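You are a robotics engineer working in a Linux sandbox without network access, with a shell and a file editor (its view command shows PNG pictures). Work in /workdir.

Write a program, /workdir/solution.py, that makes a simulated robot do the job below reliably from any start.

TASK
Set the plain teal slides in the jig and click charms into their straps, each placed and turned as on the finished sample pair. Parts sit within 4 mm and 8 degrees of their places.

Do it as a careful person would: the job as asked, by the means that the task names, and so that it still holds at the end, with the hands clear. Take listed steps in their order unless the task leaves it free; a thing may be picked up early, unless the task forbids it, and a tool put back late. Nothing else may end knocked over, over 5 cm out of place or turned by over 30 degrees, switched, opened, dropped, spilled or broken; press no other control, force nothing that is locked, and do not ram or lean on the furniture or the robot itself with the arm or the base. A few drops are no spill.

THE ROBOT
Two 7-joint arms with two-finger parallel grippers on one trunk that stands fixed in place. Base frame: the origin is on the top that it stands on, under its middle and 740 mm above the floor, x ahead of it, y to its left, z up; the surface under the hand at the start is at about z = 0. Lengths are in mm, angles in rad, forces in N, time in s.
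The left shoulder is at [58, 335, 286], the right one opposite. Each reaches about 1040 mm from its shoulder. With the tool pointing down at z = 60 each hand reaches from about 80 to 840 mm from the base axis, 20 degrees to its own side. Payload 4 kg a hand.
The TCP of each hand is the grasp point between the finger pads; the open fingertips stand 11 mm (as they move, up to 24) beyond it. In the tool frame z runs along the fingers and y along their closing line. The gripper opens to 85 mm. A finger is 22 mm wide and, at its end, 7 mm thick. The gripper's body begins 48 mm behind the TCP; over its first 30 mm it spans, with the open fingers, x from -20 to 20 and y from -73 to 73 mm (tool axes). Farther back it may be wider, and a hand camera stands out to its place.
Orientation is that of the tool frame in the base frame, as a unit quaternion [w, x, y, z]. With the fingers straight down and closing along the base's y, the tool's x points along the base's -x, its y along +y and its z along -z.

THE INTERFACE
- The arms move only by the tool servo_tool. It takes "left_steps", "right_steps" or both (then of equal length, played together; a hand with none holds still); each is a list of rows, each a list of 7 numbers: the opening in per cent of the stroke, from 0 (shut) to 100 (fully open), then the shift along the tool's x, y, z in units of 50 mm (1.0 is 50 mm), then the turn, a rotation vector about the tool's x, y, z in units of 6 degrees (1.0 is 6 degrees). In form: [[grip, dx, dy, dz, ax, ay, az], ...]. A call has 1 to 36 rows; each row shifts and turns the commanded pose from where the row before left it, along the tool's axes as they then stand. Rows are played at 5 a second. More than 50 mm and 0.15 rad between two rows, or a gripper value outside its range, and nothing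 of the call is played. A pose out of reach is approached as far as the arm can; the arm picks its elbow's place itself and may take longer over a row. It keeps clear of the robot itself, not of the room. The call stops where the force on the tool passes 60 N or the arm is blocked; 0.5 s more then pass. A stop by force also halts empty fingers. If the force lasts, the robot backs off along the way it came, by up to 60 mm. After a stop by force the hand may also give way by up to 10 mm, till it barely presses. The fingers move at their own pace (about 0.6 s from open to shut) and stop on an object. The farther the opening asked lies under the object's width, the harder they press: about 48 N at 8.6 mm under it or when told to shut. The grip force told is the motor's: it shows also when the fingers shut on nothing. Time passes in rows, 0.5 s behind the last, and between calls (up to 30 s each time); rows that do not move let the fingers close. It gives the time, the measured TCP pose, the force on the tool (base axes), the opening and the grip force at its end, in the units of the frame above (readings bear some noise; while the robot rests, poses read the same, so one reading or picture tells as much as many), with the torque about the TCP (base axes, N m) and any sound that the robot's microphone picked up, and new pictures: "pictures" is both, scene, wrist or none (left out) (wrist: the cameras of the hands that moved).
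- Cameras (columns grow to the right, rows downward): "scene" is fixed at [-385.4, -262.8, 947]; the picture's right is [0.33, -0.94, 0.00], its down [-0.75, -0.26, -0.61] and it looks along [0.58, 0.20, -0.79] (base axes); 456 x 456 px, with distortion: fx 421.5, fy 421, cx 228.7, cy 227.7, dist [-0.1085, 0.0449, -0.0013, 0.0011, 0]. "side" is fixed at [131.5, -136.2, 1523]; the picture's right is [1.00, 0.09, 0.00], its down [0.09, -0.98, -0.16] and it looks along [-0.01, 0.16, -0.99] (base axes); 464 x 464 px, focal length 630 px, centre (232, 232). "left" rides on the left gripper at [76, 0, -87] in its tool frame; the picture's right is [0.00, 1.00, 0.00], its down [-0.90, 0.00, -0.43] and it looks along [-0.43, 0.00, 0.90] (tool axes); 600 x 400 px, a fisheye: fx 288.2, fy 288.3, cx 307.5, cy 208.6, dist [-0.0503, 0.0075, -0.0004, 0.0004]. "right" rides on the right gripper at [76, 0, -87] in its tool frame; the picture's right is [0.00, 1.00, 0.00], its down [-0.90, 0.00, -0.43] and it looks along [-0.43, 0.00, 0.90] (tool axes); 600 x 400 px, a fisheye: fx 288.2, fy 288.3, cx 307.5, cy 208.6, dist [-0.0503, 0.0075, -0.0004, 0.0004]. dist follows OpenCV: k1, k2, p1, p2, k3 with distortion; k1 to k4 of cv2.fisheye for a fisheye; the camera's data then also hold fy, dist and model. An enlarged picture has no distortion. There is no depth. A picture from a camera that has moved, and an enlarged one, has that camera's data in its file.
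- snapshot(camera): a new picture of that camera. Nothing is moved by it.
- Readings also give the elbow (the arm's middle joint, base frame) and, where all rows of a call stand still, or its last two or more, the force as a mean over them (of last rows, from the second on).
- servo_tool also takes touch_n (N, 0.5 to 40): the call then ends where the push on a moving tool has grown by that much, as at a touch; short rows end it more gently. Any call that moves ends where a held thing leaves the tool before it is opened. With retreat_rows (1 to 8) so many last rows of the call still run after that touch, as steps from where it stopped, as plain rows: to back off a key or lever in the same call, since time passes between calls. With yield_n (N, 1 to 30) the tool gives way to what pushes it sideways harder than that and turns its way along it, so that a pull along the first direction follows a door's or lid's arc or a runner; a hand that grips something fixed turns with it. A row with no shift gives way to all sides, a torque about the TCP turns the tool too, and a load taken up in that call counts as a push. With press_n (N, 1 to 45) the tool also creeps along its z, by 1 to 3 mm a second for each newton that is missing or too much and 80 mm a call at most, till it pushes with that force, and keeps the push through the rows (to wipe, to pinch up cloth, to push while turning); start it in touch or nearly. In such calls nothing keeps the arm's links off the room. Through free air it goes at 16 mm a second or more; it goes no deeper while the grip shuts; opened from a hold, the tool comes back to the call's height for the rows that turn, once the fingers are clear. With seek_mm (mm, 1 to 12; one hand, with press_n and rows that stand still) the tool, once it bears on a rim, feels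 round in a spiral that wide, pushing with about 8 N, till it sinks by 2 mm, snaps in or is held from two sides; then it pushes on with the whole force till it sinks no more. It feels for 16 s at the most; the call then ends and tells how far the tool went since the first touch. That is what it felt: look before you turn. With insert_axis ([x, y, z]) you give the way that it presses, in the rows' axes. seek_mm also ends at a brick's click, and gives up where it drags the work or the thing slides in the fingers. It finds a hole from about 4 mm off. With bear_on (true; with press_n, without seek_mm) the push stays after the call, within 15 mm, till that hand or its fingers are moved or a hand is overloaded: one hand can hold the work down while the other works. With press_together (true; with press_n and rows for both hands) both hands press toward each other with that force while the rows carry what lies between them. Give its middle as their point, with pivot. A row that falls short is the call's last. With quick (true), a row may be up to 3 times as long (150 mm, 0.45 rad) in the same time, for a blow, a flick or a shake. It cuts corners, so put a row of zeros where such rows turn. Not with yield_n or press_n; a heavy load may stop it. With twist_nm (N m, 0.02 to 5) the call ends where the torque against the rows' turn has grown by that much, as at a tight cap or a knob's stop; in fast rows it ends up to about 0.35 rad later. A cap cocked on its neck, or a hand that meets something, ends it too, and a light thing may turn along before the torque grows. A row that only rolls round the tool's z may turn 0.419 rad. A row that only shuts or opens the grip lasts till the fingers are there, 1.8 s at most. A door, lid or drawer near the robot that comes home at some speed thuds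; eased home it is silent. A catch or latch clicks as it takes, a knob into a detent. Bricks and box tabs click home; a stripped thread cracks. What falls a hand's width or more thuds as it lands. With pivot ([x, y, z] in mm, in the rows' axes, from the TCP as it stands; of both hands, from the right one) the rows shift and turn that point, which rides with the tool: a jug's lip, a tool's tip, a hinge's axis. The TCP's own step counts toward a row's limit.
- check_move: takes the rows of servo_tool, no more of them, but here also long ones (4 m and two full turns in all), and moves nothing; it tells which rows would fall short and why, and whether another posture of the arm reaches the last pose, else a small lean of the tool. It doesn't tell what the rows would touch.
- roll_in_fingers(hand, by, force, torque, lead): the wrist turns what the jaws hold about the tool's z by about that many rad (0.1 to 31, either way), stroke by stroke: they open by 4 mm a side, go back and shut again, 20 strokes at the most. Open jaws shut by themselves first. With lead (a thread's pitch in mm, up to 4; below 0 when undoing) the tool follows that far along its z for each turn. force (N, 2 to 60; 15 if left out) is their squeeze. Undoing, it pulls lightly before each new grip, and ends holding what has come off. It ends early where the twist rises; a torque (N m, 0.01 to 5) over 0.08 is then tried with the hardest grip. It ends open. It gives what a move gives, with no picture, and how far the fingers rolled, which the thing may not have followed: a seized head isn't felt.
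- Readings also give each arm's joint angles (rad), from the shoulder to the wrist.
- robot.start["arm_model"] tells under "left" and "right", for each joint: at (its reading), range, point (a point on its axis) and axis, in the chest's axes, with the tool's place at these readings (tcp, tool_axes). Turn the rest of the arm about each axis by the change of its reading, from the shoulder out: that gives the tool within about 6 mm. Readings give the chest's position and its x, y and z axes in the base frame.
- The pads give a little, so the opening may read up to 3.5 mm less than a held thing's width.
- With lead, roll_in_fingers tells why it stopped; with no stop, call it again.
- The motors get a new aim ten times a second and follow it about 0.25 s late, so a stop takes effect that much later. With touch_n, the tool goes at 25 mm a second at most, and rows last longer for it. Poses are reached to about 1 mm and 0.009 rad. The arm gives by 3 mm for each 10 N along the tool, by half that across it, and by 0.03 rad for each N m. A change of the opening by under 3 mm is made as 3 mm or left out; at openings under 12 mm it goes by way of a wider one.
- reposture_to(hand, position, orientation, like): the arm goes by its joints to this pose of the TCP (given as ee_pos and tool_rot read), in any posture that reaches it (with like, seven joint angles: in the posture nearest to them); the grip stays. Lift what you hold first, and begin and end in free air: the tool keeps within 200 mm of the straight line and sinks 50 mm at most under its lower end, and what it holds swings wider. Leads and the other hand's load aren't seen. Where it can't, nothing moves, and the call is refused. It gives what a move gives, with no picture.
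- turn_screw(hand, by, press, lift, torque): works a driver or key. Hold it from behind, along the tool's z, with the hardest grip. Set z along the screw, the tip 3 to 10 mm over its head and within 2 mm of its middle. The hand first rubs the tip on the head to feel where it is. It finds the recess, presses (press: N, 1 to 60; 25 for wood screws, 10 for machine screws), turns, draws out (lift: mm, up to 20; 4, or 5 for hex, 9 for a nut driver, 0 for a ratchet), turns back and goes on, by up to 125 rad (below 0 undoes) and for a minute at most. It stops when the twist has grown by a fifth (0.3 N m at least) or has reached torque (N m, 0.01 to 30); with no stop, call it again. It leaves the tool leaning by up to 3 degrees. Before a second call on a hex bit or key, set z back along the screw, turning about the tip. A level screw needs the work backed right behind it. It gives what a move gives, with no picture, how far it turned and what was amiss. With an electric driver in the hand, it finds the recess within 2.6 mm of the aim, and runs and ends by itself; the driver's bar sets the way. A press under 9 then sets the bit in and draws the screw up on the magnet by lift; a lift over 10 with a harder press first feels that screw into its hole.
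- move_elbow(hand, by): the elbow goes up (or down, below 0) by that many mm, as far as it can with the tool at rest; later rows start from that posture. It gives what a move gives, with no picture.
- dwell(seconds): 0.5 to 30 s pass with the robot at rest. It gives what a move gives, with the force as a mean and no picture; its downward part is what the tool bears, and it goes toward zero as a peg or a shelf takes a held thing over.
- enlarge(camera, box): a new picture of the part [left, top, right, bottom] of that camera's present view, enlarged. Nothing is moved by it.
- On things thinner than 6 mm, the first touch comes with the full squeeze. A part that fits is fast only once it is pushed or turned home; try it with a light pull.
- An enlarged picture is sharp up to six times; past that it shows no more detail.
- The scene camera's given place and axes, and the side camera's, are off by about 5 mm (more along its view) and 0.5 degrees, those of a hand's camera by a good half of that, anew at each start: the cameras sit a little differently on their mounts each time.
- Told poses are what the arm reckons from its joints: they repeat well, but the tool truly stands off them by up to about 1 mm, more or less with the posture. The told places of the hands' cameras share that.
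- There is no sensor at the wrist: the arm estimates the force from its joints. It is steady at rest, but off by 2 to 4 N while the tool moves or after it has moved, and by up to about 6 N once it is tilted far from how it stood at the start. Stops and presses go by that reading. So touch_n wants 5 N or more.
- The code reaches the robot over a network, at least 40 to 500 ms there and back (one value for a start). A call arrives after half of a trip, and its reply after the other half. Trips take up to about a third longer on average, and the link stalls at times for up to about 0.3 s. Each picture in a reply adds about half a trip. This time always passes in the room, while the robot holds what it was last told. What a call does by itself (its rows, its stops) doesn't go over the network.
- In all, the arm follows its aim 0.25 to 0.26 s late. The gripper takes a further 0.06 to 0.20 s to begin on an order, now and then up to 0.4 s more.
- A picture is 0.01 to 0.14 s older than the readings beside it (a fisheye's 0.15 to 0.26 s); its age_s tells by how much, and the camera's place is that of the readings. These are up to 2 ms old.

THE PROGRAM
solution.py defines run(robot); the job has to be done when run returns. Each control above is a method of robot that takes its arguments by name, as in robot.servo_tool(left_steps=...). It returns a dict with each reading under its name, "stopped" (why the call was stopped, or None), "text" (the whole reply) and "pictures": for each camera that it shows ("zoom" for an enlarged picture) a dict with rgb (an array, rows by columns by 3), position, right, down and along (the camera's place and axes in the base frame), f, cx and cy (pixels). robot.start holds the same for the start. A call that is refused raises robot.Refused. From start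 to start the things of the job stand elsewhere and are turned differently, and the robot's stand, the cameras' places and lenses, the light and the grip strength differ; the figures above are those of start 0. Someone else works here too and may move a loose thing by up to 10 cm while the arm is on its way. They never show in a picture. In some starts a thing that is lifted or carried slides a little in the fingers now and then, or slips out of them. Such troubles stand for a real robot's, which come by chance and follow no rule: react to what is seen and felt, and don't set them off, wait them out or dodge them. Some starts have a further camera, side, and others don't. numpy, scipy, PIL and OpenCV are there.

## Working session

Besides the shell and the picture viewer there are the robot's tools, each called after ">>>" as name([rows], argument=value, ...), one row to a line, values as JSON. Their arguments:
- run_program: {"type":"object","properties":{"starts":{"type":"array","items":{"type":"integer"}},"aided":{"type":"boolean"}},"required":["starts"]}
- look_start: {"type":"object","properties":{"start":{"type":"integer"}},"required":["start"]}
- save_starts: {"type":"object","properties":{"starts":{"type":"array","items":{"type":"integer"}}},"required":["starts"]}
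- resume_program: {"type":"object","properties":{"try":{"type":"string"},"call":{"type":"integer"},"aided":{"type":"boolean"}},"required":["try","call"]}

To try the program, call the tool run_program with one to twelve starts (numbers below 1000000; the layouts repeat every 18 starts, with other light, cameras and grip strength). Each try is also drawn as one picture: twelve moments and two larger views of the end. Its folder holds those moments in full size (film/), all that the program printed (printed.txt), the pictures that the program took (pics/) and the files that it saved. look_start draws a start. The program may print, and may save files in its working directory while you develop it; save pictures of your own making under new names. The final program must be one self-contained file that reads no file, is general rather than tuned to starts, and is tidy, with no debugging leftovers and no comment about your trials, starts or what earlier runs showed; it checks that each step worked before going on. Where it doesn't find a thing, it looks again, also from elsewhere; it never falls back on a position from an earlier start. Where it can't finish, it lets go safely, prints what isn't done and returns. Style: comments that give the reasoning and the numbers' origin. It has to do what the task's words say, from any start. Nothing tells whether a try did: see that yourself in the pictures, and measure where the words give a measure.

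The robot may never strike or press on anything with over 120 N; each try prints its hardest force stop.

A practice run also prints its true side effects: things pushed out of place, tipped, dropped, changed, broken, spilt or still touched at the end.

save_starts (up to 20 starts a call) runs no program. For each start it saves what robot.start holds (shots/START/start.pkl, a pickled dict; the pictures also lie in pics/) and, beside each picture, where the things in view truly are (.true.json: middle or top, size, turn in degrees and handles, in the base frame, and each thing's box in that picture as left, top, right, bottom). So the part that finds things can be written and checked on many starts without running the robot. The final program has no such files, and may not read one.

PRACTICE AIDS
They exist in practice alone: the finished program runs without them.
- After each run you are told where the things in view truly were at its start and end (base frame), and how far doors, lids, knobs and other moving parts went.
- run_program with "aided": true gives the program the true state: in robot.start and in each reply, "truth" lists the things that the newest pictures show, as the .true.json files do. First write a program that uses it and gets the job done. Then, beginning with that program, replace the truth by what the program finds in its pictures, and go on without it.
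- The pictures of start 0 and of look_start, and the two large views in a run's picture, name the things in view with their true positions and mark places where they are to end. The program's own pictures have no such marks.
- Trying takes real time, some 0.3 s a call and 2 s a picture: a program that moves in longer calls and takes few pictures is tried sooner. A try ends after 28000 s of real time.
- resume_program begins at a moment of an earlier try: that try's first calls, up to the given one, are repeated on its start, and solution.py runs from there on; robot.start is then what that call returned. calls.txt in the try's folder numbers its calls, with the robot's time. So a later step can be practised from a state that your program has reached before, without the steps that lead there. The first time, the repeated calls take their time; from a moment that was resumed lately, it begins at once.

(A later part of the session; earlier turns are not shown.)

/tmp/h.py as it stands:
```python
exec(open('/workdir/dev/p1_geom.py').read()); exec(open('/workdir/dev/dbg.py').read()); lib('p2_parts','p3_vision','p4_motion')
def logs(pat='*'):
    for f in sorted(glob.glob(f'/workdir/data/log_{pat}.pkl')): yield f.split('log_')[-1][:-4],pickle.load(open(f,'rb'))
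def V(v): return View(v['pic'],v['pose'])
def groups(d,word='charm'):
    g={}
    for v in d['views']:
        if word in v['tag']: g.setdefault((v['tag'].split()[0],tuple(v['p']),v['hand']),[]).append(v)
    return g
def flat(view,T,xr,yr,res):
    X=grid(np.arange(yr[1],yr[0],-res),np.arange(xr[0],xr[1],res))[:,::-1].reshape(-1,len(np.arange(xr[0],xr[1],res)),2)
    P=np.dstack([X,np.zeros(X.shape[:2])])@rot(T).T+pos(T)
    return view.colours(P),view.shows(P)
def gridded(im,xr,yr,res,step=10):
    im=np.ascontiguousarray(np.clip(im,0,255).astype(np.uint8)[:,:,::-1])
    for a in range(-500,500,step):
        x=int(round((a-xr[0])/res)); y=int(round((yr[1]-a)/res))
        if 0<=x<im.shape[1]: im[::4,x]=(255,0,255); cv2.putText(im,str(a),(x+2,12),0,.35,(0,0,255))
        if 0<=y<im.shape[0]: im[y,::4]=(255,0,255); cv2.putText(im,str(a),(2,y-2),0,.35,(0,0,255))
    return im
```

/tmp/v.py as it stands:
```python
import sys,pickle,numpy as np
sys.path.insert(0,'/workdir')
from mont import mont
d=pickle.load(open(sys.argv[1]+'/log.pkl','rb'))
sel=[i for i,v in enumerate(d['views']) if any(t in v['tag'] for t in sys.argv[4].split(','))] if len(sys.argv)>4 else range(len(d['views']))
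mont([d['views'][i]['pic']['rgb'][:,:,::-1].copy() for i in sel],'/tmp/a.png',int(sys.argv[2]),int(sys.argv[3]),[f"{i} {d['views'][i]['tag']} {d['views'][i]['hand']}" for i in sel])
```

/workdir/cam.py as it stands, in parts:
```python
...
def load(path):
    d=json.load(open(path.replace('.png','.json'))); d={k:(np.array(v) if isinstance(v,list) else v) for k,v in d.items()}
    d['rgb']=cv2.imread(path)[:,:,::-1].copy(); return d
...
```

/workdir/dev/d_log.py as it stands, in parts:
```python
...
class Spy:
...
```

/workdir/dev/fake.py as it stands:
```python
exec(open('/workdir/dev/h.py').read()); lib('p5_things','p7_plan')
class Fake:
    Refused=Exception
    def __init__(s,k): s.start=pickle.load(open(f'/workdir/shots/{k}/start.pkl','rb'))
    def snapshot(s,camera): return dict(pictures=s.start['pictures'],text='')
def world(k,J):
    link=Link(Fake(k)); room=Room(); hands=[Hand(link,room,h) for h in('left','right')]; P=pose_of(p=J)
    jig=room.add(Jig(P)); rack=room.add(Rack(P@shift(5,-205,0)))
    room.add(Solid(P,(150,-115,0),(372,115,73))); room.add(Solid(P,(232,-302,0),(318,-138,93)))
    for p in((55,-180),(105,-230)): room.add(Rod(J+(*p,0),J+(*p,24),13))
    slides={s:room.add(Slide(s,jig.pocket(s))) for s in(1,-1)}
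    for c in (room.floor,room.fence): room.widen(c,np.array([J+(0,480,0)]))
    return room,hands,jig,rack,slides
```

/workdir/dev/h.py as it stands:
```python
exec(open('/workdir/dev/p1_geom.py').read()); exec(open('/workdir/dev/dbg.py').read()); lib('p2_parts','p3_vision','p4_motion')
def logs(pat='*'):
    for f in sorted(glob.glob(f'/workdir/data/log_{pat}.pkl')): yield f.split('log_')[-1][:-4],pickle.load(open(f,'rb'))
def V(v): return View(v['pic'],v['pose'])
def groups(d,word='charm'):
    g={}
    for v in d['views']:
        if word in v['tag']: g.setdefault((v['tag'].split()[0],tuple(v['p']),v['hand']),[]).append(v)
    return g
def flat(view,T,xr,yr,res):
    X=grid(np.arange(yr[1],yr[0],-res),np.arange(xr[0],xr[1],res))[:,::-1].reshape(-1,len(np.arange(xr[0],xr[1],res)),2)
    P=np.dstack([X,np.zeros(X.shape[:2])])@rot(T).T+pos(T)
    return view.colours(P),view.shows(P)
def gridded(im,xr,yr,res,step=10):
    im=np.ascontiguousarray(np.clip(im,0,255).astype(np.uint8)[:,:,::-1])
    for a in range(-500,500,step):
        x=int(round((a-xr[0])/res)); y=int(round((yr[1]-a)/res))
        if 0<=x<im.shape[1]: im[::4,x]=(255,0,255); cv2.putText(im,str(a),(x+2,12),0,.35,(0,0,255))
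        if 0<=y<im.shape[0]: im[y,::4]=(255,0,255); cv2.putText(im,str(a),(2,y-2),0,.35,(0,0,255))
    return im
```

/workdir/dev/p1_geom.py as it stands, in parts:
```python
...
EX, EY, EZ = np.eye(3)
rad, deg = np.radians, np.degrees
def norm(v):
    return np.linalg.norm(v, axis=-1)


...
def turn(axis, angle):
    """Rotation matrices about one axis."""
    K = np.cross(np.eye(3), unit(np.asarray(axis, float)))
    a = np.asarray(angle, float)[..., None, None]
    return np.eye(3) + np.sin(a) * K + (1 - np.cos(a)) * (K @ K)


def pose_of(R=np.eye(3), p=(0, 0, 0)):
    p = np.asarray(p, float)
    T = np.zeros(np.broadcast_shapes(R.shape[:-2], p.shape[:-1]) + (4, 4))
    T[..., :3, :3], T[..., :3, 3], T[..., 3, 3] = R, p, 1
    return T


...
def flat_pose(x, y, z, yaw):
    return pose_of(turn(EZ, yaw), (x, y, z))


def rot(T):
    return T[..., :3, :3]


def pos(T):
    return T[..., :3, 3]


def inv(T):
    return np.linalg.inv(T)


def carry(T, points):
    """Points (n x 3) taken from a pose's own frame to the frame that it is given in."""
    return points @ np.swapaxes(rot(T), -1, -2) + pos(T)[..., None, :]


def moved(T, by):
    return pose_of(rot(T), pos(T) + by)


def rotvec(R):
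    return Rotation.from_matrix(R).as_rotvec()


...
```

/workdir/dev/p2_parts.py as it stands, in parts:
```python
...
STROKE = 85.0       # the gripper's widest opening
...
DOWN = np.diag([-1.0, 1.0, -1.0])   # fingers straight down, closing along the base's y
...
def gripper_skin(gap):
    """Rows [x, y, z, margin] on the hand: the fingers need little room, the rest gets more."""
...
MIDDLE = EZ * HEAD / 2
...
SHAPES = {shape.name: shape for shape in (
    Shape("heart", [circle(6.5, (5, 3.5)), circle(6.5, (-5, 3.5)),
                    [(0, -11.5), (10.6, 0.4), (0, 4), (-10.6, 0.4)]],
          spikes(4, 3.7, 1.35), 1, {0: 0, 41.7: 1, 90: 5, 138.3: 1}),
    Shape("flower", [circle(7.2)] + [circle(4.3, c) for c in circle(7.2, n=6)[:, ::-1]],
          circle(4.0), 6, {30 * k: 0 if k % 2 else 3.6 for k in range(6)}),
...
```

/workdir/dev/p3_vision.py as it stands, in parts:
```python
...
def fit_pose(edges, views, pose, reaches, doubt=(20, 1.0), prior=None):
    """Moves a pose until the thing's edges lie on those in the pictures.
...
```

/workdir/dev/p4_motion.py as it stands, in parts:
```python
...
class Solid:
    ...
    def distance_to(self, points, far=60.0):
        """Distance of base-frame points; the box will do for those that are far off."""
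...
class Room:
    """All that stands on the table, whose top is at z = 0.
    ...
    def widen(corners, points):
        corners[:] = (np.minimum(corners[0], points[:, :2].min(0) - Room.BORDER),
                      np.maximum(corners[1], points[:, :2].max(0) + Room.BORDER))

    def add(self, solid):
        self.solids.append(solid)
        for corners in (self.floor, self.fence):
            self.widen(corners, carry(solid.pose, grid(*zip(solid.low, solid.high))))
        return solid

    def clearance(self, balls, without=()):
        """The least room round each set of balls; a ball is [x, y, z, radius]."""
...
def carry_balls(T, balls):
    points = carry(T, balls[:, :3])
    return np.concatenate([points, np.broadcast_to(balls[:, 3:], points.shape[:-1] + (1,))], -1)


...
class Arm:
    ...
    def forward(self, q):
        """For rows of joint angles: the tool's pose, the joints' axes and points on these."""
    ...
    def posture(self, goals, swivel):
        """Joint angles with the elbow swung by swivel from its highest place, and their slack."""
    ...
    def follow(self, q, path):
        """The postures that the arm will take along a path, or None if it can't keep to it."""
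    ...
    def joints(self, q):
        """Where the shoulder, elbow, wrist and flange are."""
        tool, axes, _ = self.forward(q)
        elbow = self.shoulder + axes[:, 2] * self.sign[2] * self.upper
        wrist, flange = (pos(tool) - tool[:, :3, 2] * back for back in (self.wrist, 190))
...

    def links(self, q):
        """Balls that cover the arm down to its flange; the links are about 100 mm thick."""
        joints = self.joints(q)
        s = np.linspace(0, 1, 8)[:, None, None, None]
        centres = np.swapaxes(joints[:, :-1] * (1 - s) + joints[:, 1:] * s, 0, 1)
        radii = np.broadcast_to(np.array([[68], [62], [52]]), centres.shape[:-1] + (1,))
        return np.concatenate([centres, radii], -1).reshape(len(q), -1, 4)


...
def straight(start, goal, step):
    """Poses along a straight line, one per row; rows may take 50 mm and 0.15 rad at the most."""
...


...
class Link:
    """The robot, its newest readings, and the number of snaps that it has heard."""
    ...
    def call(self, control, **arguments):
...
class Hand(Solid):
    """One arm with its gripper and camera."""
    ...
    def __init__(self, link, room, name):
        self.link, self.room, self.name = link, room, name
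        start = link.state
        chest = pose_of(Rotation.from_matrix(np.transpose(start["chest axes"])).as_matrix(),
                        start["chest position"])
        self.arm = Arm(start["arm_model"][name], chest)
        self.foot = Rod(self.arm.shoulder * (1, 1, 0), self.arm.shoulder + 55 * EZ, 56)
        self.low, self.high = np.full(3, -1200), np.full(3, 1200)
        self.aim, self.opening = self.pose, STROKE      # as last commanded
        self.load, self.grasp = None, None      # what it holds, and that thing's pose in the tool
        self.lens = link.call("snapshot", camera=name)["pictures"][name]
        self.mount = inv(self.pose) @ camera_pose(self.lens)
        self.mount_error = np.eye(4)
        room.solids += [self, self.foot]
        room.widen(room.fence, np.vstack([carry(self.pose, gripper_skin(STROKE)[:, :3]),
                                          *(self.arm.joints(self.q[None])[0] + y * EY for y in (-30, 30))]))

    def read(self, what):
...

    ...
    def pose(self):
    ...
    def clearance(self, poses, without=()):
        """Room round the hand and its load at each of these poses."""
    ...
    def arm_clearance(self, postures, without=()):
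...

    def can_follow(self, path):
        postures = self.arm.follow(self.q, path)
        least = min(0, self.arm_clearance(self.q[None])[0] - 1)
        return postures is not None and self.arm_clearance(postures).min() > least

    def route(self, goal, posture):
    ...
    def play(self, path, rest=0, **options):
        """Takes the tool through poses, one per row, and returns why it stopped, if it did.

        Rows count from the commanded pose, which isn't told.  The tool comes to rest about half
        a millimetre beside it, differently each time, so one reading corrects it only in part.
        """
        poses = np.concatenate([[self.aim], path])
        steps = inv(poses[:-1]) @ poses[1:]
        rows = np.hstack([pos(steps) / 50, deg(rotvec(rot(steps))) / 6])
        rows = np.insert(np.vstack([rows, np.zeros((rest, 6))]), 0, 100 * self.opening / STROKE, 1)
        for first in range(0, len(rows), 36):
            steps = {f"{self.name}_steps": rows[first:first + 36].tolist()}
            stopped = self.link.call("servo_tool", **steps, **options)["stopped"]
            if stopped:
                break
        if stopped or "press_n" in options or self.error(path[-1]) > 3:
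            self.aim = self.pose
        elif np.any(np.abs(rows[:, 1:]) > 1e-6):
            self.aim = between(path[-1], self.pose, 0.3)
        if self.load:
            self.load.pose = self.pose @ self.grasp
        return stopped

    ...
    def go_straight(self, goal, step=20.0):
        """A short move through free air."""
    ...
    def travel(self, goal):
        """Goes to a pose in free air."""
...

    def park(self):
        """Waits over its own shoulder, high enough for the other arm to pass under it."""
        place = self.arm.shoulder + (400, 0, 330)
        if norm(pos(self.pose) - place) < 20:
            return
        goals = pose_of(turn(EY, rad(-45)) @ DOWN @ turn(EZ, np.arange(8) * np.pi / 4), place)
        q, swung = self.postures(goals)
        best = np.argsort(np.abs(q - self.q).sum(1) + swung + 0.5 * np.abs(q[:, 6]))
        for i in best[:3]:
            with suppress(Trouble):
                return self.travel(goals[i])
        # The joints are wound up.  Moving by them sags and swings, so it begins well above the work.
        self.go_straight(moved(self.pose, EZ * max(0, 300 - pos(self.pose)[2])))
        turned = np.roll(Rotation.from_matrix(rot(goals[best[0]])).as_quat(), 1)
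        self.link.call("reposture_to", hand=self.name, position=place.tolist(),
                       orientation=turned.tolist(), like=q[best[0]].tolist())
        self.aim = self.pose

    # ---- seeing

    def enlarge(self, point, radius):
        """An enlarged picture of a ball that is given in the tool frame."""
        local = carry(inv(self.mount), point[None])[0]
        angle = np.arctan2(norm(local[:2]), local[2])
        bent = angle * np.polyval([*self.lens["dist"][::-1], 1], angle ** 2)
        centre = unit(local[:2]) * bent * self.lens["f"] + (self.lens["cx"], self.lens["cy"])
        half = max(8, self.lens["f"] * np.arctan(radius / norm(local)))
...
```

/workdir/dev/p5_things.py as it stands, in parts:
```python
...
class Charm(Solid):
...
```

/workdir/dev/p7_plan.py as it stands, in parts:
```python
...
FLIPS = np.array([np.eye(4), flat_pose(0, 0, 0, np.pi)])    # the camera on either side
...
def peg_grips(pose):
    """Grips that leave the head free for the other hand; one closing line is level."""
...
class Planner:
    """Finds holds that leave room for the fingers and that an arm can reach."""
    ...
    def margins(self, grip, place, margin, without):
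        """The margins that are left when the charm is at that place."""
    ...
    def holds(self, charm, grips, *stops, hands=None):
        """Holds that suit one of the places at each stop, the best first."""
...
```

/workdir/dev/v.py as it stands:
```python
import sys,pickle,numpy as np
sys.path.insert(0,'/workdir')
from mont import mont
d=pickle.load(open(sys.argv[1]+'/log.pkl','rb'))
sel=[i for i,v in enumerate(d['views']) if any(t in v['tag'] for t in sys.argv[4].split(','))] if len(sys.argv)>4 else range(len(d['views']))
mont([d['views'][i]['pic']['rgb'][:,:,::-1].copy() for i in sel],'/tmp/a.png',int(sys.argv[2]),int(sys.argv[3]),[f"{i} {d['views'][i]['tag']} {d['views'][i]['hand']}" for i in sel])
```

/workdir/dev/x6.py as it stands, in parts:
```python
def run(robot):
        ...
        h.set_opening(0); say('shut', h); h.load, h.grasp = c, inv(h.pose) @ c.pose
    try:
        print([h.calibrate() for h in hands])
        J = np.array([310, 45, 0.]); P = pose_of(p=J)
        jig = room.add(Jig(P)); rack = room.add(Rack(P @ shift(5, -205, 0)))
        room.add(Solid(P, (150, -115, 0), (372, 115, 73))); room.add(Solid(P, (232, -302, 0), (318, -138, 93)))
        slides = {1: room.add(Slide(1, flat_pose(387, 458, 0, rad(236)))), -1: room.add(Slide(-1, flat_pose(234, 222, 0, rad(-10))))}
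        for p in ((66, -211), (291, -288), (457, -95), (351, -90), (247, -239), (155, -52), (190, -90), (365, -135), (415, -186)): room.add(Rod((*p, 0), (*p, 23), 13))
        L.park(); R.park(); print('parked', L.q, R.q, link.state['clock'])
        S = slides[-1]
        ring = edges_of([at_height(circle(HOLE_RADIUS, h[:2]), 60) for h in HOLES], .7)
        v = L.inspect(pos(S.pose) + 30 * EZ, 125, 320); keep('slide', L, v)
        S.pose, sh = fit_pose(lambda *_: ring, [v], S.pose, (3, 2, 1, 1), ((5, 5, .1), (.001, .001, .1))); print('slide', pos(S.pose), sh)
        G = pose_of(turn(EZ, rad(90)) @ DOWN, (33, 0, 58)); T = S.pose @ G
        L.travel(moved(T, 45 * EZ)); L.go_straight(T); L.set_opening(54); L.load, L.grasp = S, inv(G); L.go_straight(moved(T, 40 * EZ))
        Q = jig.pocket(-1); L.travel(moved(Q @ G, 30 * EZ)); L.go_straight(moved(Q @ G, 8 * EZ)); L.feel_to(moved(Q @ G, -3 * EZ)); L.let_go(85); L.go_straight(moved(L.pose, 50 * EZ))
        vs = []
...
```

>>> run_program(starts=[0], aided=true)

```text
start 0: the program crashed; ended at 64 s after 31 calls; force stops 0; side effects: none; picture: runs/013_start0/film.png
truly, at the start (base frame, mm): plain teal left-foot slide middle [387.0, 458.0, 30.0], turned 146.0 degrees; plain teal right-foot slide middle [234.0, 222.0, 30.0], turned -100.0 degrees; star charm middle [66.0, -211.0, 9.0], turned -134.0 degrees; heart charm middle [291.0, -288.0, 8.0], turned -41.0 degrees; fish charm middle [163.0, -286.0, 7.0], turned -37.0 degrees; flower charm middle [457.0, -95.0, 9.0], turned 46.0 degrees; flower charm middle [351.0, -90.0, 9.0], turned -42.0 degrees; star charm middle [247.0, -239.0, 9.0], turned -37.0 degrees; heart charm middle [155.0, -52.0, 11.0], turned -153.0 degrees;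 fish charm middle [190.0, -90.0, 7.0], turned -72.0 degrees; sample sign middle [584.0, -175.0, 46.0], turned -90.0 degrees; cloud charm middle [415.0, -186.0, 15.0], turned -150.0 degrees; sandal strap middle [485.0, -520.0, 35.0], turned -95.0 degrees; finished left-foot sample middle [575.0, 98.0, 38.0], turned -90.0 degrees; leaf charm middle [365.0, -135.0, 15.0], turned -75.0 degrees; left-foot massage sole middle [315.0, -445.0, 15.0], turned -92.0 degrees
truly, at the end (base frame, mm): plain teal left-foot slide middle [387.0, 458.0, 30.0], turned 146.0 degrees; plain teal right-foot slide middle [312.0, -8.0, 39.0], turned -90.0 degrees; star charm middle [66.0, -211.0, 9.0], turned -134.0 degrees; heart charm middle [291.0, -288.0, 8.0], turned -41.0 degrees; fish charm middle [163.0, -286.0, 7.0], turned -37.0 degrees; flower charm middle [457.0, -95.0, 9.0], turned 46.0 degrees; flower charm middle [351.0, -90.0, 9.0], turned -42.0 degrees; star charm middle [247.0, -239.0, 9.0], turned -37.0 degrees; heart charm middle [155.0, -52.0, 11.0], turned -153.0 degrees; fish charm middle [190.0, -90.0, 7.0], turned -72.0 degrees; charm rack middle [315.0, -160.0, 7.0], turned -90.0 degrees; leaf charm middle [365.0, -135.0, 15.0], turned -75.0 degrees; cloud charm middle [415.0, -186.0, 15.0], turned -150.0 degrees; left-foot massage sole middle [315.0, -445.0, 15.0], turned -92.0 degrees; small white knob middle [228.0, -561.0, 11.0], turned -90.0 degrees; ribbed green knob middle [276.0, -561.0, 11.0], turned -90.0 degrees
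[np.float64(1.0), np.float64(1.0)]
parked [-0.72 -0.27 -0.4   1.34 -0.32  1.29  2.62] [-1.04 -0.31 -0.54  1.34 -0.5   1.35  2.76] 14.8
slide [232.16 222.05  -0.03] 1.0
seated [ 0.38 -0.21 -0.49] [-0.04  0.79 -0.02] 1.0
fish [[   0.8    -0.04   -0.6   163.3 ]
 [  -0.6     0.03   -0.8  -285.15]
 [   0.05    1.     -0.      6.83]
 [   0.      0.      0.      1.  ]] 0.879154078549849
direct 0 0.0250093936920166
clock 63.2 real 103 calls 31
Traceback (most recent call last):
  File "solution.py", line 1249, in run
    give, tk, M = pl.handover(c, [goal]); print('plan', time.time() - t0, give.hand.name, give.score, tk.score, give.pose, tk.pose, M, sep='\n')
    ^^^^^^^^^^^
TypeError: cannot unpack non-iterable NoneType object
```

```bash
cd /workdir; cat > /tmp/t.py <<'E'
exec(open('/workdir/dev/fake.py').read())
room,hands,jig,rack,slides=world(0,np.array([310,45.,0]))
T=np.array([[0.8,-0.04,-0.6,163.3],[-0.6,0.03,-0.8,-285.15],[0.05,1.,0,6.83],[0,0,0,1]]); T[:3,:3]=Rotation.from_matrix(rot(T)).as_matrix()
c=room.add(Charm(SHAPES['fish'],T))
pl=Planner(room,hands); goal=slides[-1].pose@flat_pose(15,-15,60,-np.pi/2); t0=time.time()
print(pl.holds(c,peg_grips(c.pose),[c.pose]))
for gr in list(peg_grips(c.pose))[:10]:
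    m=pl.margins(gr,c.pose,gr.margin,(c,*hands))
    if m.max()>0:
        for f in FLIPS:
            t=T@gr.poses[m.argmax()]@f
            print(m.max(),pos(t),t[:3,0],[(type(s).__name__,round(float((s.distance_to(carry(t,gripper_skin(13)[:,:3]))-gripper_skin(13)[:,3]).min()))) for s in room.solids[:8]])
            for h in hands:
                for sw in h.SWIVELS:
                    q,sl=h.arm.posture(t[None],sw); print(h.name,round(sw,1),q,sl,h.arm_clearance(q,hands))
E
python /tmp/t.py
```

```text
[]
1.0037878787878785 [ 171.1  -274.75   27.28] [0.6 0.8 0. ] [('Rod', 127), ('Rod', 141), ('Solid', 151), ('Rod', 157), ('Hand', 321), ('Rod', 457), ('Hand', 19), ('Rod', 7)]
left 0.0 [[ 1.39  1.   -0.    1.16  0.    0.98 -2.31]] [0.74] [5.85]
left 0.5 [[ 1.66  1.06  0.61  1.18 -0.6   1.08 -1.95]] [0.88] [5.85]
left -0.5 [[ 1.13  1.09 -0.6   1.15  0.61  1.07 -2.68]] [0.38] [5.85]
left 1.0 [[ 1.85  1.24  1.14  1.19 -1.09  1.33 -1.72]] [0.72] [-63.35]
left -1.0 [[ 0.97  1.28 -1.13  1.14  1.11  1.31 -2.91]] [0.15] [5.85]
right 0.0 [[ 0.45  0.63  0.    2.92  0.01 -0.41  0.47]] [-0.39] [45.28]
right 0.5 [[ 0.06  0.77 -0.75  2.9  -0.97 -0.61  1.16]] [-0.37] [45.28]
right -0.5 [[ 0.85  0.7   0.78  2.94  0.99 -0.57 -0.19]] [-0.41] [45.28]
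right 1.0 [[-0.1   1.04 -1.29  2.89 -1.44 -0.99  1.31]] [-0.36] [45.28]
right -1.0 [[ 1.05  0.9   1.37  2.95  1.53 -0.87 -0.37]] [-0.42] [45.28]
1.0037878787878785 [ 171.1  -274.75   27.28] [-0.6 -0.8 -0. ] [('Rod', 159), ('Rod', 173), ('Solid', 183), ('Rod', 181), ('Hand', 353), ('Rod', 489), ('Hand', 19), ('Rod', -24)]
left 0.0 [[ 1.39  1.   -0.    1.16  0.    0.98  0.83]] [0.86] [5.85]
left 0.5 [[ 1.66  1.06  0.61  1.18 -0.6   1.08  1.19]] [0.88] [5.85]
left -0.5 [[ 1.13  1.09 -0.6   1.15  0.61  1.07  0.46]] [0.85] [5.85]
left 1.0 [[ 1.85  1.24  1.14  1.19 -1.09  1.33  1.42]] [0.72] [-63.34]
left -1.0 [[ 0.97  1.28 -1.13  1.14  1.11  1.31  0.24]] [0.73] [5.85]
right 0.0 [[ 0.45  0.63  0.    2.92  0.01 -0.41 -2.67]] [-0.39] [45.28]
right 0.5 [[ 0.05  0.77 -0.74  2.9  -0.97 -0.61 -1.98]] [-0.37] [45.28]
right -0.5 [[ 0.85  0.7   0.78  2.94  0.99 -0.57  2.95]] [-0.41] [45.28]
right 1.0 [[-0.1   1.04 -1.29  2.89 -1.44 -0.99 -1.82]] [-0.36] [45.28]
right -1.0 [[ 1.05  0.9   1.37  2.95  1.53 -0.87  2.77]] [-0.42] [45.28]
```

```bash
cd /workdir; cat > dev/x7.py <<'E'
def run(robot):
    spy = Spy(robot); link = Link(spy); room = Room()
    L, R = hands = [Hand(link, room, h) for h in ('left', 'right')]
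    for c in (room.floor, room.fence): room.widen(c, np.array([[-100, -500], [600, 500]]))
    L.park(); R.park()
    def check(h, path):
        poses = np.concatenate([[h.aim], path]); steps = inv(poses[:-1]) @ poses[1:]
        rows = np.insert(np.hstack([pos(steps) / 50, deg(rotvec(rot(steps))) / 6]), 0, 30, 1)
        r = robot.check_move(**{h.name + '_steps': rows.tolist()}); return r
    first = True
    for start, end, yaw in (((250, -230, 27), (110, -310, 27), 0), ((250, -230, 27), (110, -310, 27), 180), ((60, -170, 27), (60, -290, 27), 90), ((0, -190, 27), (0, -60, 27), 0),  ((0, -190, 27), (0, -60, 27), 90), ((190, 0, 27), (60, 0, 27), 180), ((190, 0, 27), (60, 0, 27), 0)):
        A = pose_of(turn(EZ, rad(yaw)) @ DOWN, start); B = pose_of(rot(A), end)
        try: L.travel(moved(A, 70 * EZ))
        except Trouble as e: print(start, yaw, e); continue
        path = straight(A, B, 5); r = check(L, path)
        if first: print(r); first = False
        print(start, end, yaw, len(path), r['text'][:500])
        qs = L.arm.follow(L.q, np.concatenate([straight(L.aim, A, 30), path]))
        if qs is not None: print('   model: hand', room.clearance(carry_balls(path, gripper_skin(25)), hands).round()[::2], 'arm', L.arm_clearance(qs[-len(path):]).round()[::2])
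E
dev/mk.sh p1_geom.py p2_parts.py p3_vision.py p4_motion.py p5_things.py p7_plan.py d_log.py x7.py
```

```text
(no output)
```

>>> run_program(starts=[0], aided=true)

```text
start 0: the program ran to its end; ended at 39 s after 15 calls; force stops 0; side effects: none; picture: runs/014_start0/film.png
truly, at the start (base frame, mm): plain teal left-foot slide middle [387.0, 458.0, 30.0], turned 146.0 degrees; plain teal right-foot slide middle [234.0, 222.0, 30.0], turned -100.0 degrees; star charm middle [66.0, -211.0, 9.0], turned -134.0 degrees; heart charm middle [291.0, -288.0, 8.0], turned -41.0 degrees; fish charm middle [163.0, -286.0, 7.0], turned -37.0 degrees; flower charm middle [457.0, -95.0, 9.0], turned 46.0 degrees; flower charm middle [351.0, -90.0, 9.0], turned -42.0 degrees; star charm middle [247.0, -239.0, 9.0], turned -37.0 degrees; heart charm middle [155.0, -52.0, 11.0], turned -153.0 degrees; fish charm middle [190.0, -90.0, 7.0], turned -72.0 degrees; sample sign middle [584.0, -175.0, 46.0], turned -90.0 degrees; cloud charm middle [415.0, -186.0, 15.0], turned -150.0 degrees; sandal strap middle [485.0, -520.0, 35.0], turned -95.0 degrees; finished left-foot sample middle [575.0, 98.0, 38.0], turned -90.0 degrees; leaf charm middle [365.0, -135.0, 15.0], turned -75.0 degrees; left-foot massage sole middle [315.0, -445.0, 15.0], turned -92.0 degrees
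truly, at the end (base frame, mm): plain teal left-foot slide middle [387.0, 458.0, 30.0], turned 146.0 degrees; plain teal right-foot slide middle [234.0, 222.0, 30.0], turned -100.0 degrees; star charm middle [66.0, -211.0, 9.0], turned -134.0 degrees; heart charm middle [291.0, -288.0, 8.0], turned -41.0 degrees; fish charm middle [163.0, -286.0, 7.0], turned -37.0 degrees; flower charm middle [457.0, -95.0, 9.0], turned 46.0 degrees; flower charm middle [351.0, -90.0, 9.0], turned -42.0 degrees; star charm middle [247.0, -239.0, 9.0], turned -37.0 degrees; heart charm middle [155.0, -52.0, 11.0], turned -153.0 degrees; fish charm middle [190.0, -90.0, 7.0], turned -72.0 degrees; charm rack middle [315.0, -160.0, 7.0], turned -90.0 degrees; leaf charm middle [365.0, -135.0, 15.0], turned -75.0 degrees; cloud charm middle [415.0, -186.0, 15.0], turned -150.0 degrees; finished right-foot sample middle [575.0, -8.0, 38.0], turned -90.0 degrees; finished left-foot sample middle [575.0, 98.0, 38.0], turned -90.0 degrees; sample sign middle [584.0, -175.0, 46.0], turned -90.0 degrees
': [6.0, 23.0]}, {'name': 'cloud charm', 'centre': [415.0, -186.0, 15.0], 'size': [23.0, 15.0, 17.0], 'yaw': -150.0, 'tilt': 0, 'foot_top_z': [6.0, 23.0]}, {'name': 'left-foot massage sole', 'centre': [315.0, -445.0, 15.0], 'size': [92.0, 243.0, 29.0], 'yaw': -92.0, 'tilt': 0, 'foot_top_z': [0.0, 29.0]}, {'name': 'sample sign', 'centre': [584.0, -175.0, 46.0], 'size': [160.0, 83.0, 92.0], 'yaw': -90.0, 'tilt': 0, 'foot_top_z': [0.0, 92.0]}, {'name': 'small white knob', 'centre': [228.0, -561.0, 11.0], 'size': [16.0, 16.0, 14.0], 'yaw': -90.0, 'tilt': 0, 'foot_top_z': [4.0, 18.0]}], 'pictures': {}}
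(250, -230, 27) (110, -310, 27) 0 33 left hand would fall short: row 17, 18, 19, 20, 21, 22, 23, 24, 25, 26, 27, 28, 29, 30, 31, 32, 33 (row 17: the arm would meet the robot's body; short by 7.0 mm and 0.0 rad; no clear posture reaches the last pose from here)
   model: hand [  3.   3.   3.   3.   3.   3.   3.  -7. -16. -26. -35. -44. -50. -55. -54. -54. -55.] arm [ 50.  50.  50.  50.  42.  33.  23.  13.   4.  -6. -15. -25. -34. -43. -53. -62. -71.]
(250, -230, 27) (110, -310, 27) 180 33 left hand would fall short: row 22, 23, 24, 25, 26, 27, 28, 29, 30, 31, 32, 33 (row 22: the arm would meet the other arm; short by 6.0 mm and 0.0 rad; no clear posture reaches the last pose from here)
   model: hand [  3.   3.   3.   3.   3.   3.   3.   3.   3.   3.  -5. -15. -24. -34. -43. -52. -53.] arm [ 50.  50.  50.  50.  42.  33.  23.  13.   4.  -6. -15. -25. -34. -43. -53. -62. -71.]
(60, -170, 27) 90 the left hand can't reach a pose
(0, -190, 27) 0 the left hand can't reach a pose
(0, -190, 27) 90 the left hand can't reach a pose
(190, 0, 27) (60, 0, 27) 180 26 left hand would fall short: row 25, 26 (row 25: the arm would meet the robot's body; short by 6.0 mm and 0.0 rad; no clear posture reaches the last pose from here; it does with the tool turned by [-0.192, 0.192, 0.0] rad about the base axes)
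   model: hand [  3.   3.   3.   3.   3.   0.   0.   0.   0.  -7. -17. -22. -22.] arm [50. 50. 50. 50. 50. 50. 50. 50. 47. 38. 28. 18.  8.]
(190, 0, 27) (60, 0, 27) 0 26 left hand would fall short: row 17, 18, 19, 20, 21, 22, 23, 24, 25, 26 (row 17: the arm would meet the robot's body; short by 3.0 mm and 0.0 rad; no clear posture reaches the last pose from here; it does with the tool turned by [-0.367, 0.367, 0.0] rad about the base axes)
   model: hand [  3.  -1.  -1.  -1.  -1.  -1.  -4. -10. -20. -27. -37. -33. -38.] arm [50. 50. 50. 50. 50. 50. 50. 50. 47. 38. 28. 18.  8.]
```

```bash
cd /workdir; sed -i 's/np.array(\[\[68\], \[62\], \[52\]\])/np.array([[60], [52], [48]])/; s/self.arm.shoulder + 55 \* EZ, 56)/self.arm.shoulder + 45 * EZ, 47)/' dev/p4_motion.py; cat > /tmp/t.py <<'E'
exec(open('/workdir/dev/fake.py').read())
room,hands,jig,rack,slides=world(0,np.array([310,45.,0]))
for p,yaw in (((60,-170,97),90),((0,-190,97),0),((0,-190,97),90)):
    t=pose_of(turn(EZ,rad(yaw))@DOWN,p); h=hands[0]
    for sw in h.SWIVELS:
        q,sl=h.arm.posture(t[None],sw); print(h.name,round(sw,1),q,sl,h.arm_clearance(q,hands))
E
python /tmp/t.py; head -c 600 runs/014_start0/printed.txt
```

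```text
left 0.0 [[ 1.57  0.68 -0.    1.61  0.    0.85  0.  ]] [0.92] [50.]
left 0.5 [[ 2.02  0.78  0.76  1.63 -0.61  0.99  0.51]] [0.9] [-22.01]
left -0.5 [[ 1.14  0.82 -0.74  1.59  0.63  0.98 -0.51]] [0.94] [50.]
left 1.0 [[ 2.24  1.04  1.31  1.64 -1.04  1.31  0.83]] [0.73] [-65.05]
left -1.0 [[ 0.95  1.09 -1.27  1.59  1.08  1.3  -0.82]] [0.74] [50.]
left 0.0 [[ 1.68  0.72 -0.    1.52  0.    0.9   1.46]] [1.01] [36.29]
left 0.5 [[ 2.1   0.81  0.73  1.54 -0.6   1.02  1.93]] [0.95] [-53.69]
left -0.5 [[ 1.29  0.85 -0.71  1.5   0.61  1.02  0.98]] [1.02] [50.]
left 1.0 [[ 2.32  1.06  1.28  1.55 -1.04  1.33  2.23]] [0.71] [-36.96]
left -1.0 [[ 1.1   1.11 -1.25  1.5   1.07  1.32  0.69]] [0.72] [50.]
left 0.0 [[ 1.68  0.72 -0.    1.52  0.    0.9  -0.11]] [1.01] [36.29]
left 0.5 [[ 2.1   0.81  0.73  1.54 -0.6   1.02  0.36]] [0.95] [-53.69]
left -0.5 [[ 1.29  0.85 -0.71  1.5   0.61  1.02 -0.59]] [1.02] [50.]
left 1.0 [[ 2.32  1.06  1.28  1.55 -1.04  1.33  0.66]] [0.71] [-36.95]
left -1.0 [[ 1.1   1.11 -1.25  1.5   1.07  1.32 -0.88]] [0.72] [50.]
{'stopped': None, 'text': "left hand would fall short: row 17, 18, 19, 20, 21, 22, 23, 24, 25, 26, 27, 28, 29, 30, 31, 32, 33 (row 17: the arm would meet the robot's body; short by 7.0 mm and 0.0 rad; no clear posture reaches the last pose from here)", 'left hand would fall short': "row 17, 18, 19, 20, 21, 22, 23, 24, 25, 26, 27, 28, 29, 30, 31, 32, 33 (row 17: the arm would meet the robot's body; short by 7.0 mm and 0.0 rad; no clear posture reaches the last pose from here)", 'truth': [{'name': 'plain teal left-foot slide', 'centre': [387.0, 458.0, 30.0], 'size': [85.0, 214.0, 60.0], 'yaw': 1
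```

```bash
cd /workdir; cat > /tmp/t.py <<'E'
exec(open('/workdir/dev/fake.py').read())
room,hands,jig,rack,slides=world(0,np.array([310,45.,0]))
def setq(h,q):
    T=h.arm.forward(np.array([q]))[0][0]; st=h.link.state
    st[h.name+'_joint angles']=q; st[h.name+'_ee_pos']=pos(T); st[h.name+'_tool_rot']=np.roll(Rotation.from_matrix(rot(T)).as_quat(),1); h.aim=T
setq(hands[1],[-1.04,-0.31,-0.54,1.34,-0.5,1.35,2.76]); print(hands[1].arm.joints(hands[1].q[None]))
for p,yaw in (((60,-170,97),90),((0,-190,97),0)):
    t=pose_of(turn(EZ,rad(yaw))@DOWN,p); h=hands[0]
    for sw in h.SWIVELS:
        q,sl=h.arm.posture(t[None],sw); print(h.name,round(sw,1),q,sl,h.arm_clearance(q))
E
python /tmp/t.py; cat runs/014_start0/calls.txt | cut -c1-200
```

```text
[[[  60.2  -329.9   285.8 ]
  [  -4.78 -219.19  686.55]
  [ 242.59 -330.86  833.12]
  [ 326.42 -329.34  747.97]]]
left 0.0 [[ 1.57  0.68 -0.    1.61  0.    0.85  0.  ]] [0.92] [14.56]
left 0.5 [[ 2.02  0.78  0.76  1.63 -0.61  0.99  0.51]] [0.9] [-22.01]
left -0.5 [[ 1.14  0.82 -0.74  1.59  0.63  0.98 -0.51]] [0.94] [14.56]
left 1.0 [[ 2.24  1.04  1.31  1.64 -1.04  1.31  0.83]] [0.73] [-65.05]
left -1.0 [[ 0.95  1.09 -1.27  1.59  1.08  1.3  -0.82]] [0.74] [14.56]
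left 0.0 [[ 1.68  0.72 -0.    1.52  0.    0.9   1.46]] [1.01] [-1.55]
left 0.5 [[ 2.1   0.81  0.73  1.54 -0.6   1.02  1.93]] [0.95] [-53.69]
left -0.5 [[ 1.29  0.85 -0.71  1.5   0.61  1.02  0.98]] [1.02] [-1.55]
left 1.0 [[ 2.32  1.06  1.28  1.55 -1.04  1.33  2.23]] [0.71] [-36.96]
left -1.0 [[ 1.1   1.11 -1.25  1.5   1.07  1.32  0.69]] [0.72] [-1.55]
1 0.3 s snapshot
2 0.9 s snapshot
3 4.3 s servo_tool
4 7.8 s servo_tool
5 14.6 s servo_tool
6 16.5 s move_elbow
7 16.9 s check_move
8 24.0 s servo_tool
9 25.6 s move_elbow
10 26.0 s check_move
11 29.4 s servo_tool
12 29.8 s check_move
13 36.7 s servo_tool
14 38.3 s move_elbow
15 38.7 s check_move
```

```bash
cd /workdir; python - <<'E'
p='dev/p4_motion.py'; s=open(p).read()
old=s[s.index('    def park(self):'):s.index('    # ---- seeing')]
new='''    def park(self):
        """Waits over its own shoulder, high enough for the other arm to pass under it."""
        place = self.arm.shoulder + (400, 0, 330)
        if norm(pos(self.pose) - place) < 20:
            return
        goals = pose_of(turn(EY, rad(-45)) @ DOWN @ turn(EZ, np.arange(8) * np.pi / 4), place)
        q = self.arm.posture(goals, 0)[0]
        for i in np.argsort(np.abs(q - self.q).sum(1) + 0.5 * np.abs(q[:, 6]))[:3]:
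            with suppress(Trouble):
                self.travel(goals[i])
                break
        else:   # Moving by the joints always finds a way, but it sags and swings: begin high.
            self.go_straight(moved(self.pose, EZ * max(0, 300 - pos(self.pose)[2])))
        if np.abs(q[i] - self.q).max() > 0.3:
            turned = np.roll(Rotation.from_matrix(rot(goals[i])).as_quat(), 1)
            self.link.call("reposture_to", hand=self.name, position=place.tolist(),
                           orientation=turned.tolist(), like=q[i].tolist())
            self.aim = self.pose

'''
s=s.replace(old,new)
s=s.replace('''    def can_follow(self, path):
        postures = self.arm.follow(self.q, path)
        least = min(0, self.arm_clearance(self.q[None])[0] - 1)
        return postures is not None and self.arm_clearance(postures).min() > least
''','''    def rows(self, path):
        """A path as rows for servo_tool: steps from the commanded pose, in the tool's own axes."""
        poses = np.concatenate([[self.aim], path])
        steps = inv(poses[:-1]) @ poses[1:]
        return np.column_stack([np.full(len(path), 100 * self.opening / STROKE),
                                pos(steps) / 50, deg(rotvec(rot(steps))) / 6]).tolist()

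    def can_follow(self, path):
        postures = self.arm.follow(self.q, path)
        least = min(0, self.arm_clearance(self.q[None])[0] - 1)
        if postures is None or self.arm_clearance(postures).min() < least:
            return False
        rows = self.rows(path[::-(len(path) // 36 + 1)][::-1])
        return "fall short" not in self.link.call("check_move", **{f"{self.name}_steps": rows})["text"]
''')
s=s.replace('''        poses = np.concatenate([[self.aim], path])
        steps = inv(poses[:-1]) @ poses[1:]
        rows = np.hstack([pos(steps) / 50, deg(rotvec(rot(steps))) / 6])
        rows = np.insert(np.vstack([rows, np.zeros((rest, 6))]), 0, 100 * self.opening / STROKE, 1)
        for first in range(0, len(rows), 36):
            steps = {f"{self.name}_steps": rows[first:first + 36].tolist()}
''','''        rows = self.rows([*path, *[path[-1]] * rest])
        for first in range(0, len(rows), 36):
            steps = {f"{self.name}_steps": rows[first:first + 36]}
''').replace('''        elif np.any(np.abs(rows[:, 1:]) > 1e-6):''','''        elif not np.allclose(path[-1], self.aim):''')
open(p,'w').write(s)
p='dev/x6.py'; s=open(p).read()
s=s.replace("print('parked', L.q, R.q, link.state['clock'])","print('parked', L.q, R.q, link.state['clock'], [l[2]['text'][:100] for l in spy.log if l[0] == 'check_move'])")
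open(p,'w').write(s)
E
dev/mk.sh p1_geom.py p2_parts.py p3_vision.py p4_motion.py p5_things.py p7_plan.py d_log.py x6.py
```

```text
(no output)
```

>>> run_program(starts=[0], aided=true)

```text
start 0: the program crashed; ended at 170 s after 92 calls; force stops 0; side effects: none; picture: runs/015_start0/film.png
truly, at the start (base frame, mm): plain teal left-foot slide middle [387.0, 458.0, 30.0], turned 146.0 degrees; plain teal right-foot slide middle [234.0, 222.0, 30.0], turned -100.0 degrees; star charm middle [66.0, -211.0, 9.0], turned -134.0 degrees; heart charm middle [291.0, -288.0, 8.0], turned -41.0 degrees; fish charm middle [163.0, -286.0, 7.0], turned -37.0 degrees; flower charm middle [457.0, -95.0, 9.0], turned 46.0 degrees; flower charm middle [351.0, -90.0, 9.0], turned -42.0 degrees; star charm middle [247.0, -239.0, 9.0], turned -37.0 degrees; heart charm middle [155.0, -52.0, 11.0], turned -153.0 degrees; fish charm middle [190.0, -90.0, 7.0], turned -72.0 degrees; sample sign middle [584.0, -175.0, 46.0], turned -90.0 degrees; cloud charm middle [415.0, -186.0, 15.0], turned -150.0 degrees; sandal strap middle [485.0, -520.0, 35.0], turned -95.0 degrees; finished left-foot sample middle [575.0, 98.0, 38.0], turned -90.0 degrees; leaf charm middle [365.0, -135.0, 15.0], turned -75.0 degrees; left-foot massage sole middle [315.0, -445.0, 15.0], turned -92.0 degrees
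truly, at the end (base frame, mm): plain teal left-foot slide middle [387.0, 458.0, 30.0], turned 146.0 degrees; plain teal right-foot slide middle [312.0, -9.0, 39.0], turned -90.0 degrees; star charm middle [66.0, -211.0, 9.0], turned -134.0 degrees; heart charm middle [291.0, -288.0, 8.0], turned -41.0 degrees; fish charm middle [326.0, -24.0, 70.0], turned -90.0 degrees; flower charm middle [457.0, -95.0, 9.0], turned 46.0 degrees; flower charm middle [351.0, -90.0, 9.0], turned -42.0 degrees; star charm middle [247.0, -239.0, 9.0], turned -37.0 degrees; heart charm middle [155.0, -52.0, 11.0], turned -153.0 degrees; fish charm middle [190.0, -90.0, 7.0], turned -72.0 degrees; leaf charm middle [365.0, -135.0, 15.0], turned -75.0 degrees; charm rack middle [315.0, -160.0, 7.0], turned -90.0 degrees; cloud charm middle [415.0, -186.0, 15.0], turned -150.0 degrees; finished right-foot sample middle [575.0, -8.0, 38.0], turned -90.0 degrees; finished left-foot sample middle [575.0, 98.0, 38.0], turned -90.0 degrees; sample sign middle [584.0, -175.0, 46.0], turned -90.0 degrees
710891184
[[  0.     1.    -0.06   1.33]
 [  0.    -0.06  -1.    21.4 ]
 [ -1.    -0.    -0.   -12.  ]
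 [  0.     0.     0.     1.  ]]
[[ 0.   -1.    0.   -0.  ]
 [-1.   -0.    0.    0.01]
 [ 0.    0.   -1.   26.65]
 [ 0.    0.    0.    1.  ]]
[[  0.48   0.6   -0.63 360.  ]
 [ -0.87   0.37  -0.31 240.  ]
 [  0.04   0.71   0.71  60.  ]
 [  0.     0.     0.     1.  ]]
  refit [ 0.83  0.55 -0.7 ] [-0.46 -0.19 -1.7 ] 0.89 100
short 0.316800003329514
there left [ 172.1 -275.8   28.2] F [-0.7  0.5 -0.6] gap 13.7 ['clock: 99.0']
shut left [ 172.  -276.2   28.5] F [-0.5  0.7 -0.2] gap 5.9 ['clock: 100.9']
  refit [0.67 0.33 0.26] [ 0.3  -1.41  2.33] 0.68 39
  refit [-0.7  -1.04  1.98] [-0.72  1.12 -3.08] 0.99 141
short 0.8502118292660396
there right [343.5 230.6  80.1] F [-1.  -2.8  0.2] gap 29.6 ['clock: 126.4']
shut right [343.2 230.9  80.3] F [-0.9 -1.5 -0.2] gap 22.6 ['clock: 128.5']
giver left [382.6 249.8  66.2] F [-2.1  1.8  0.4] gap 5.9 ['1.98 times; it has an f, cx and cy of its own']
  refit [ 0.18 -0.02 -0.79] [-0.42  0.68  0.45] 0.82 114
  refit [ 0.97  0.92 -0.22] [-0.8  -0.47 -0.51] 0.98 108
hole [ 0.67  0.91 -0.01] 1.0
[-0.42  0.42 11.14]
short 1.175346464089212
in right [325.7 -23.5  98.8] F [ 0.9 -2.1  3.6] gap 22.6 ['clock: 148.5']
  refit [-0.17 -0.    1.84] [ 1.47  0.34 -0.02] 0.96 141
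short 0.979809522258476
touch right [325.4 -24.9 103.5] F [0.6 0.  3.1] gap 0.0 ['clock: 157.8']
[-0.07 -0.75 -2.38]
press 15 -2.58 right [325.6 -24.6 103.3] F [-1.5 -2.5 15. ] gap 0.0 ['clock: 160.0']
press 22 -2.68 right [325.6 -24.5 103.2] F [-2.9 -4.1 22. ] gap 0.0 ['clock: 162.2']
press 29 -3.68 right [325.3 -24.6 102.2] F [-4.6 -6.1 28.4] gap 0.0 ['clock: 164.3', 'heard: snap']
press 37 -3.78 right [325.4 -24.5 102.1] F [-6.1 -8.  37.2] gap 0.0 ['clock: 166.4']
press 45 -3.78 right [325.5 -24.3 102.1] F [ -7.7 -10.   46.1] gap 0.0 ['clock: 168.5']
clock 169.9 real 268 calls 92
Traceback (most recent call last):
  File "solution.py", line 1271, in run
    B.go_straight(moved(T, 20 * EZ)); B.set_opening(40); refit(B, c); print(inv(goal) @ c.pose)
    ~~~~~~~~~~~~~^^^^^^^^^^^^^^^^^^^
  File "solution.py", line 849, in go_straight
    raise Trouble(f"the {self.name} hand fell short ({stopped})")
<run_path>.Trouble: the right hand fell short (None)
```

```bash
cd /workdir
cat > /tmp/t.py <<'E'
exec(open('/workdir/dev/h.py').read())
P=pickle.load(open('data/poses.pkl','rb'))
res={}; allv=[]
for n,d in logs():
    for (kind,p,hand),vs in groups(d).items():
        k=(n,kind,p,hand)
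        if k not in P: continue
        S=SHAPES[kind]; views=[V(v) for v in vs]
        T,sh=fit_pose(S.edges,views,P[k],(1,.6,.6))
        if sh<.7: continue
        allv.append((kind,vs,T))
        for v in views:
            T1,s1=fit_pose(S.edges,[v],T,(1,.6,.6,.6))
            m0=carry(T,MIDDLE[None])[0]; m1=carry(T1,MIDDLE[None])[0]
            res.setdefault((kind,int(round(deg(np.arccos(np.clip(T[2,2],-1,1)))/45))*45),[]).append((100*(norm(m1-v.eye)/norm(m0-v.eye)-1),carry(T,S.skin)[:,2].min()))
for k in sorted(res): a=np.array(res[k]); print(k,len(a),'dist % mean/std',a[:,0].mean().round(2),a[:,0].std().round(2),'low',np.median(a[:,1]).round(2),a[:,1].std().round(2))
pickle.dump(allv,open('data/closeups.pkl','wb'))
E
python /tmp/t.py; python dev/v.py runs/015_start0 4 400 refit,both,hole
```

```text
('fish', 90) 45 dist % mean/std -0.45 0.47 low -0.64 0.65
('fish', 135) 3 dist % mean/std -0.28 0.13 low -0.12 0.0
('fish', 180) 3 dist % mean/std -0.11 0.13 low -0.16 0.0
('flower', 0) 39 dist % mean/std -1.15 0.36 low -0.03 0.62
('flower', 45) 3 dist % mean/std -1.13 0.02 low 0.04 0.0
('flower', 180) 6 dist % mean/std -0.94 0.12 low -0.51 0.12
('heart', 0) 6 dist % mean/std -0.3 0.14 low 2.09 2.81
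('heart', 45) 24 dist % mean/std -0.2 0.38 low 0.05 0.49
('heart', 90) 18 dist % mean/std -0.53 0.51 low -0.72 0.54
('star', 0) 48 dist % mean/std 0.41 0.34 low -0.17 0.57
('star', 90) 6 dist % mean/std -0.29 0.32 low -0.31 0.28
```

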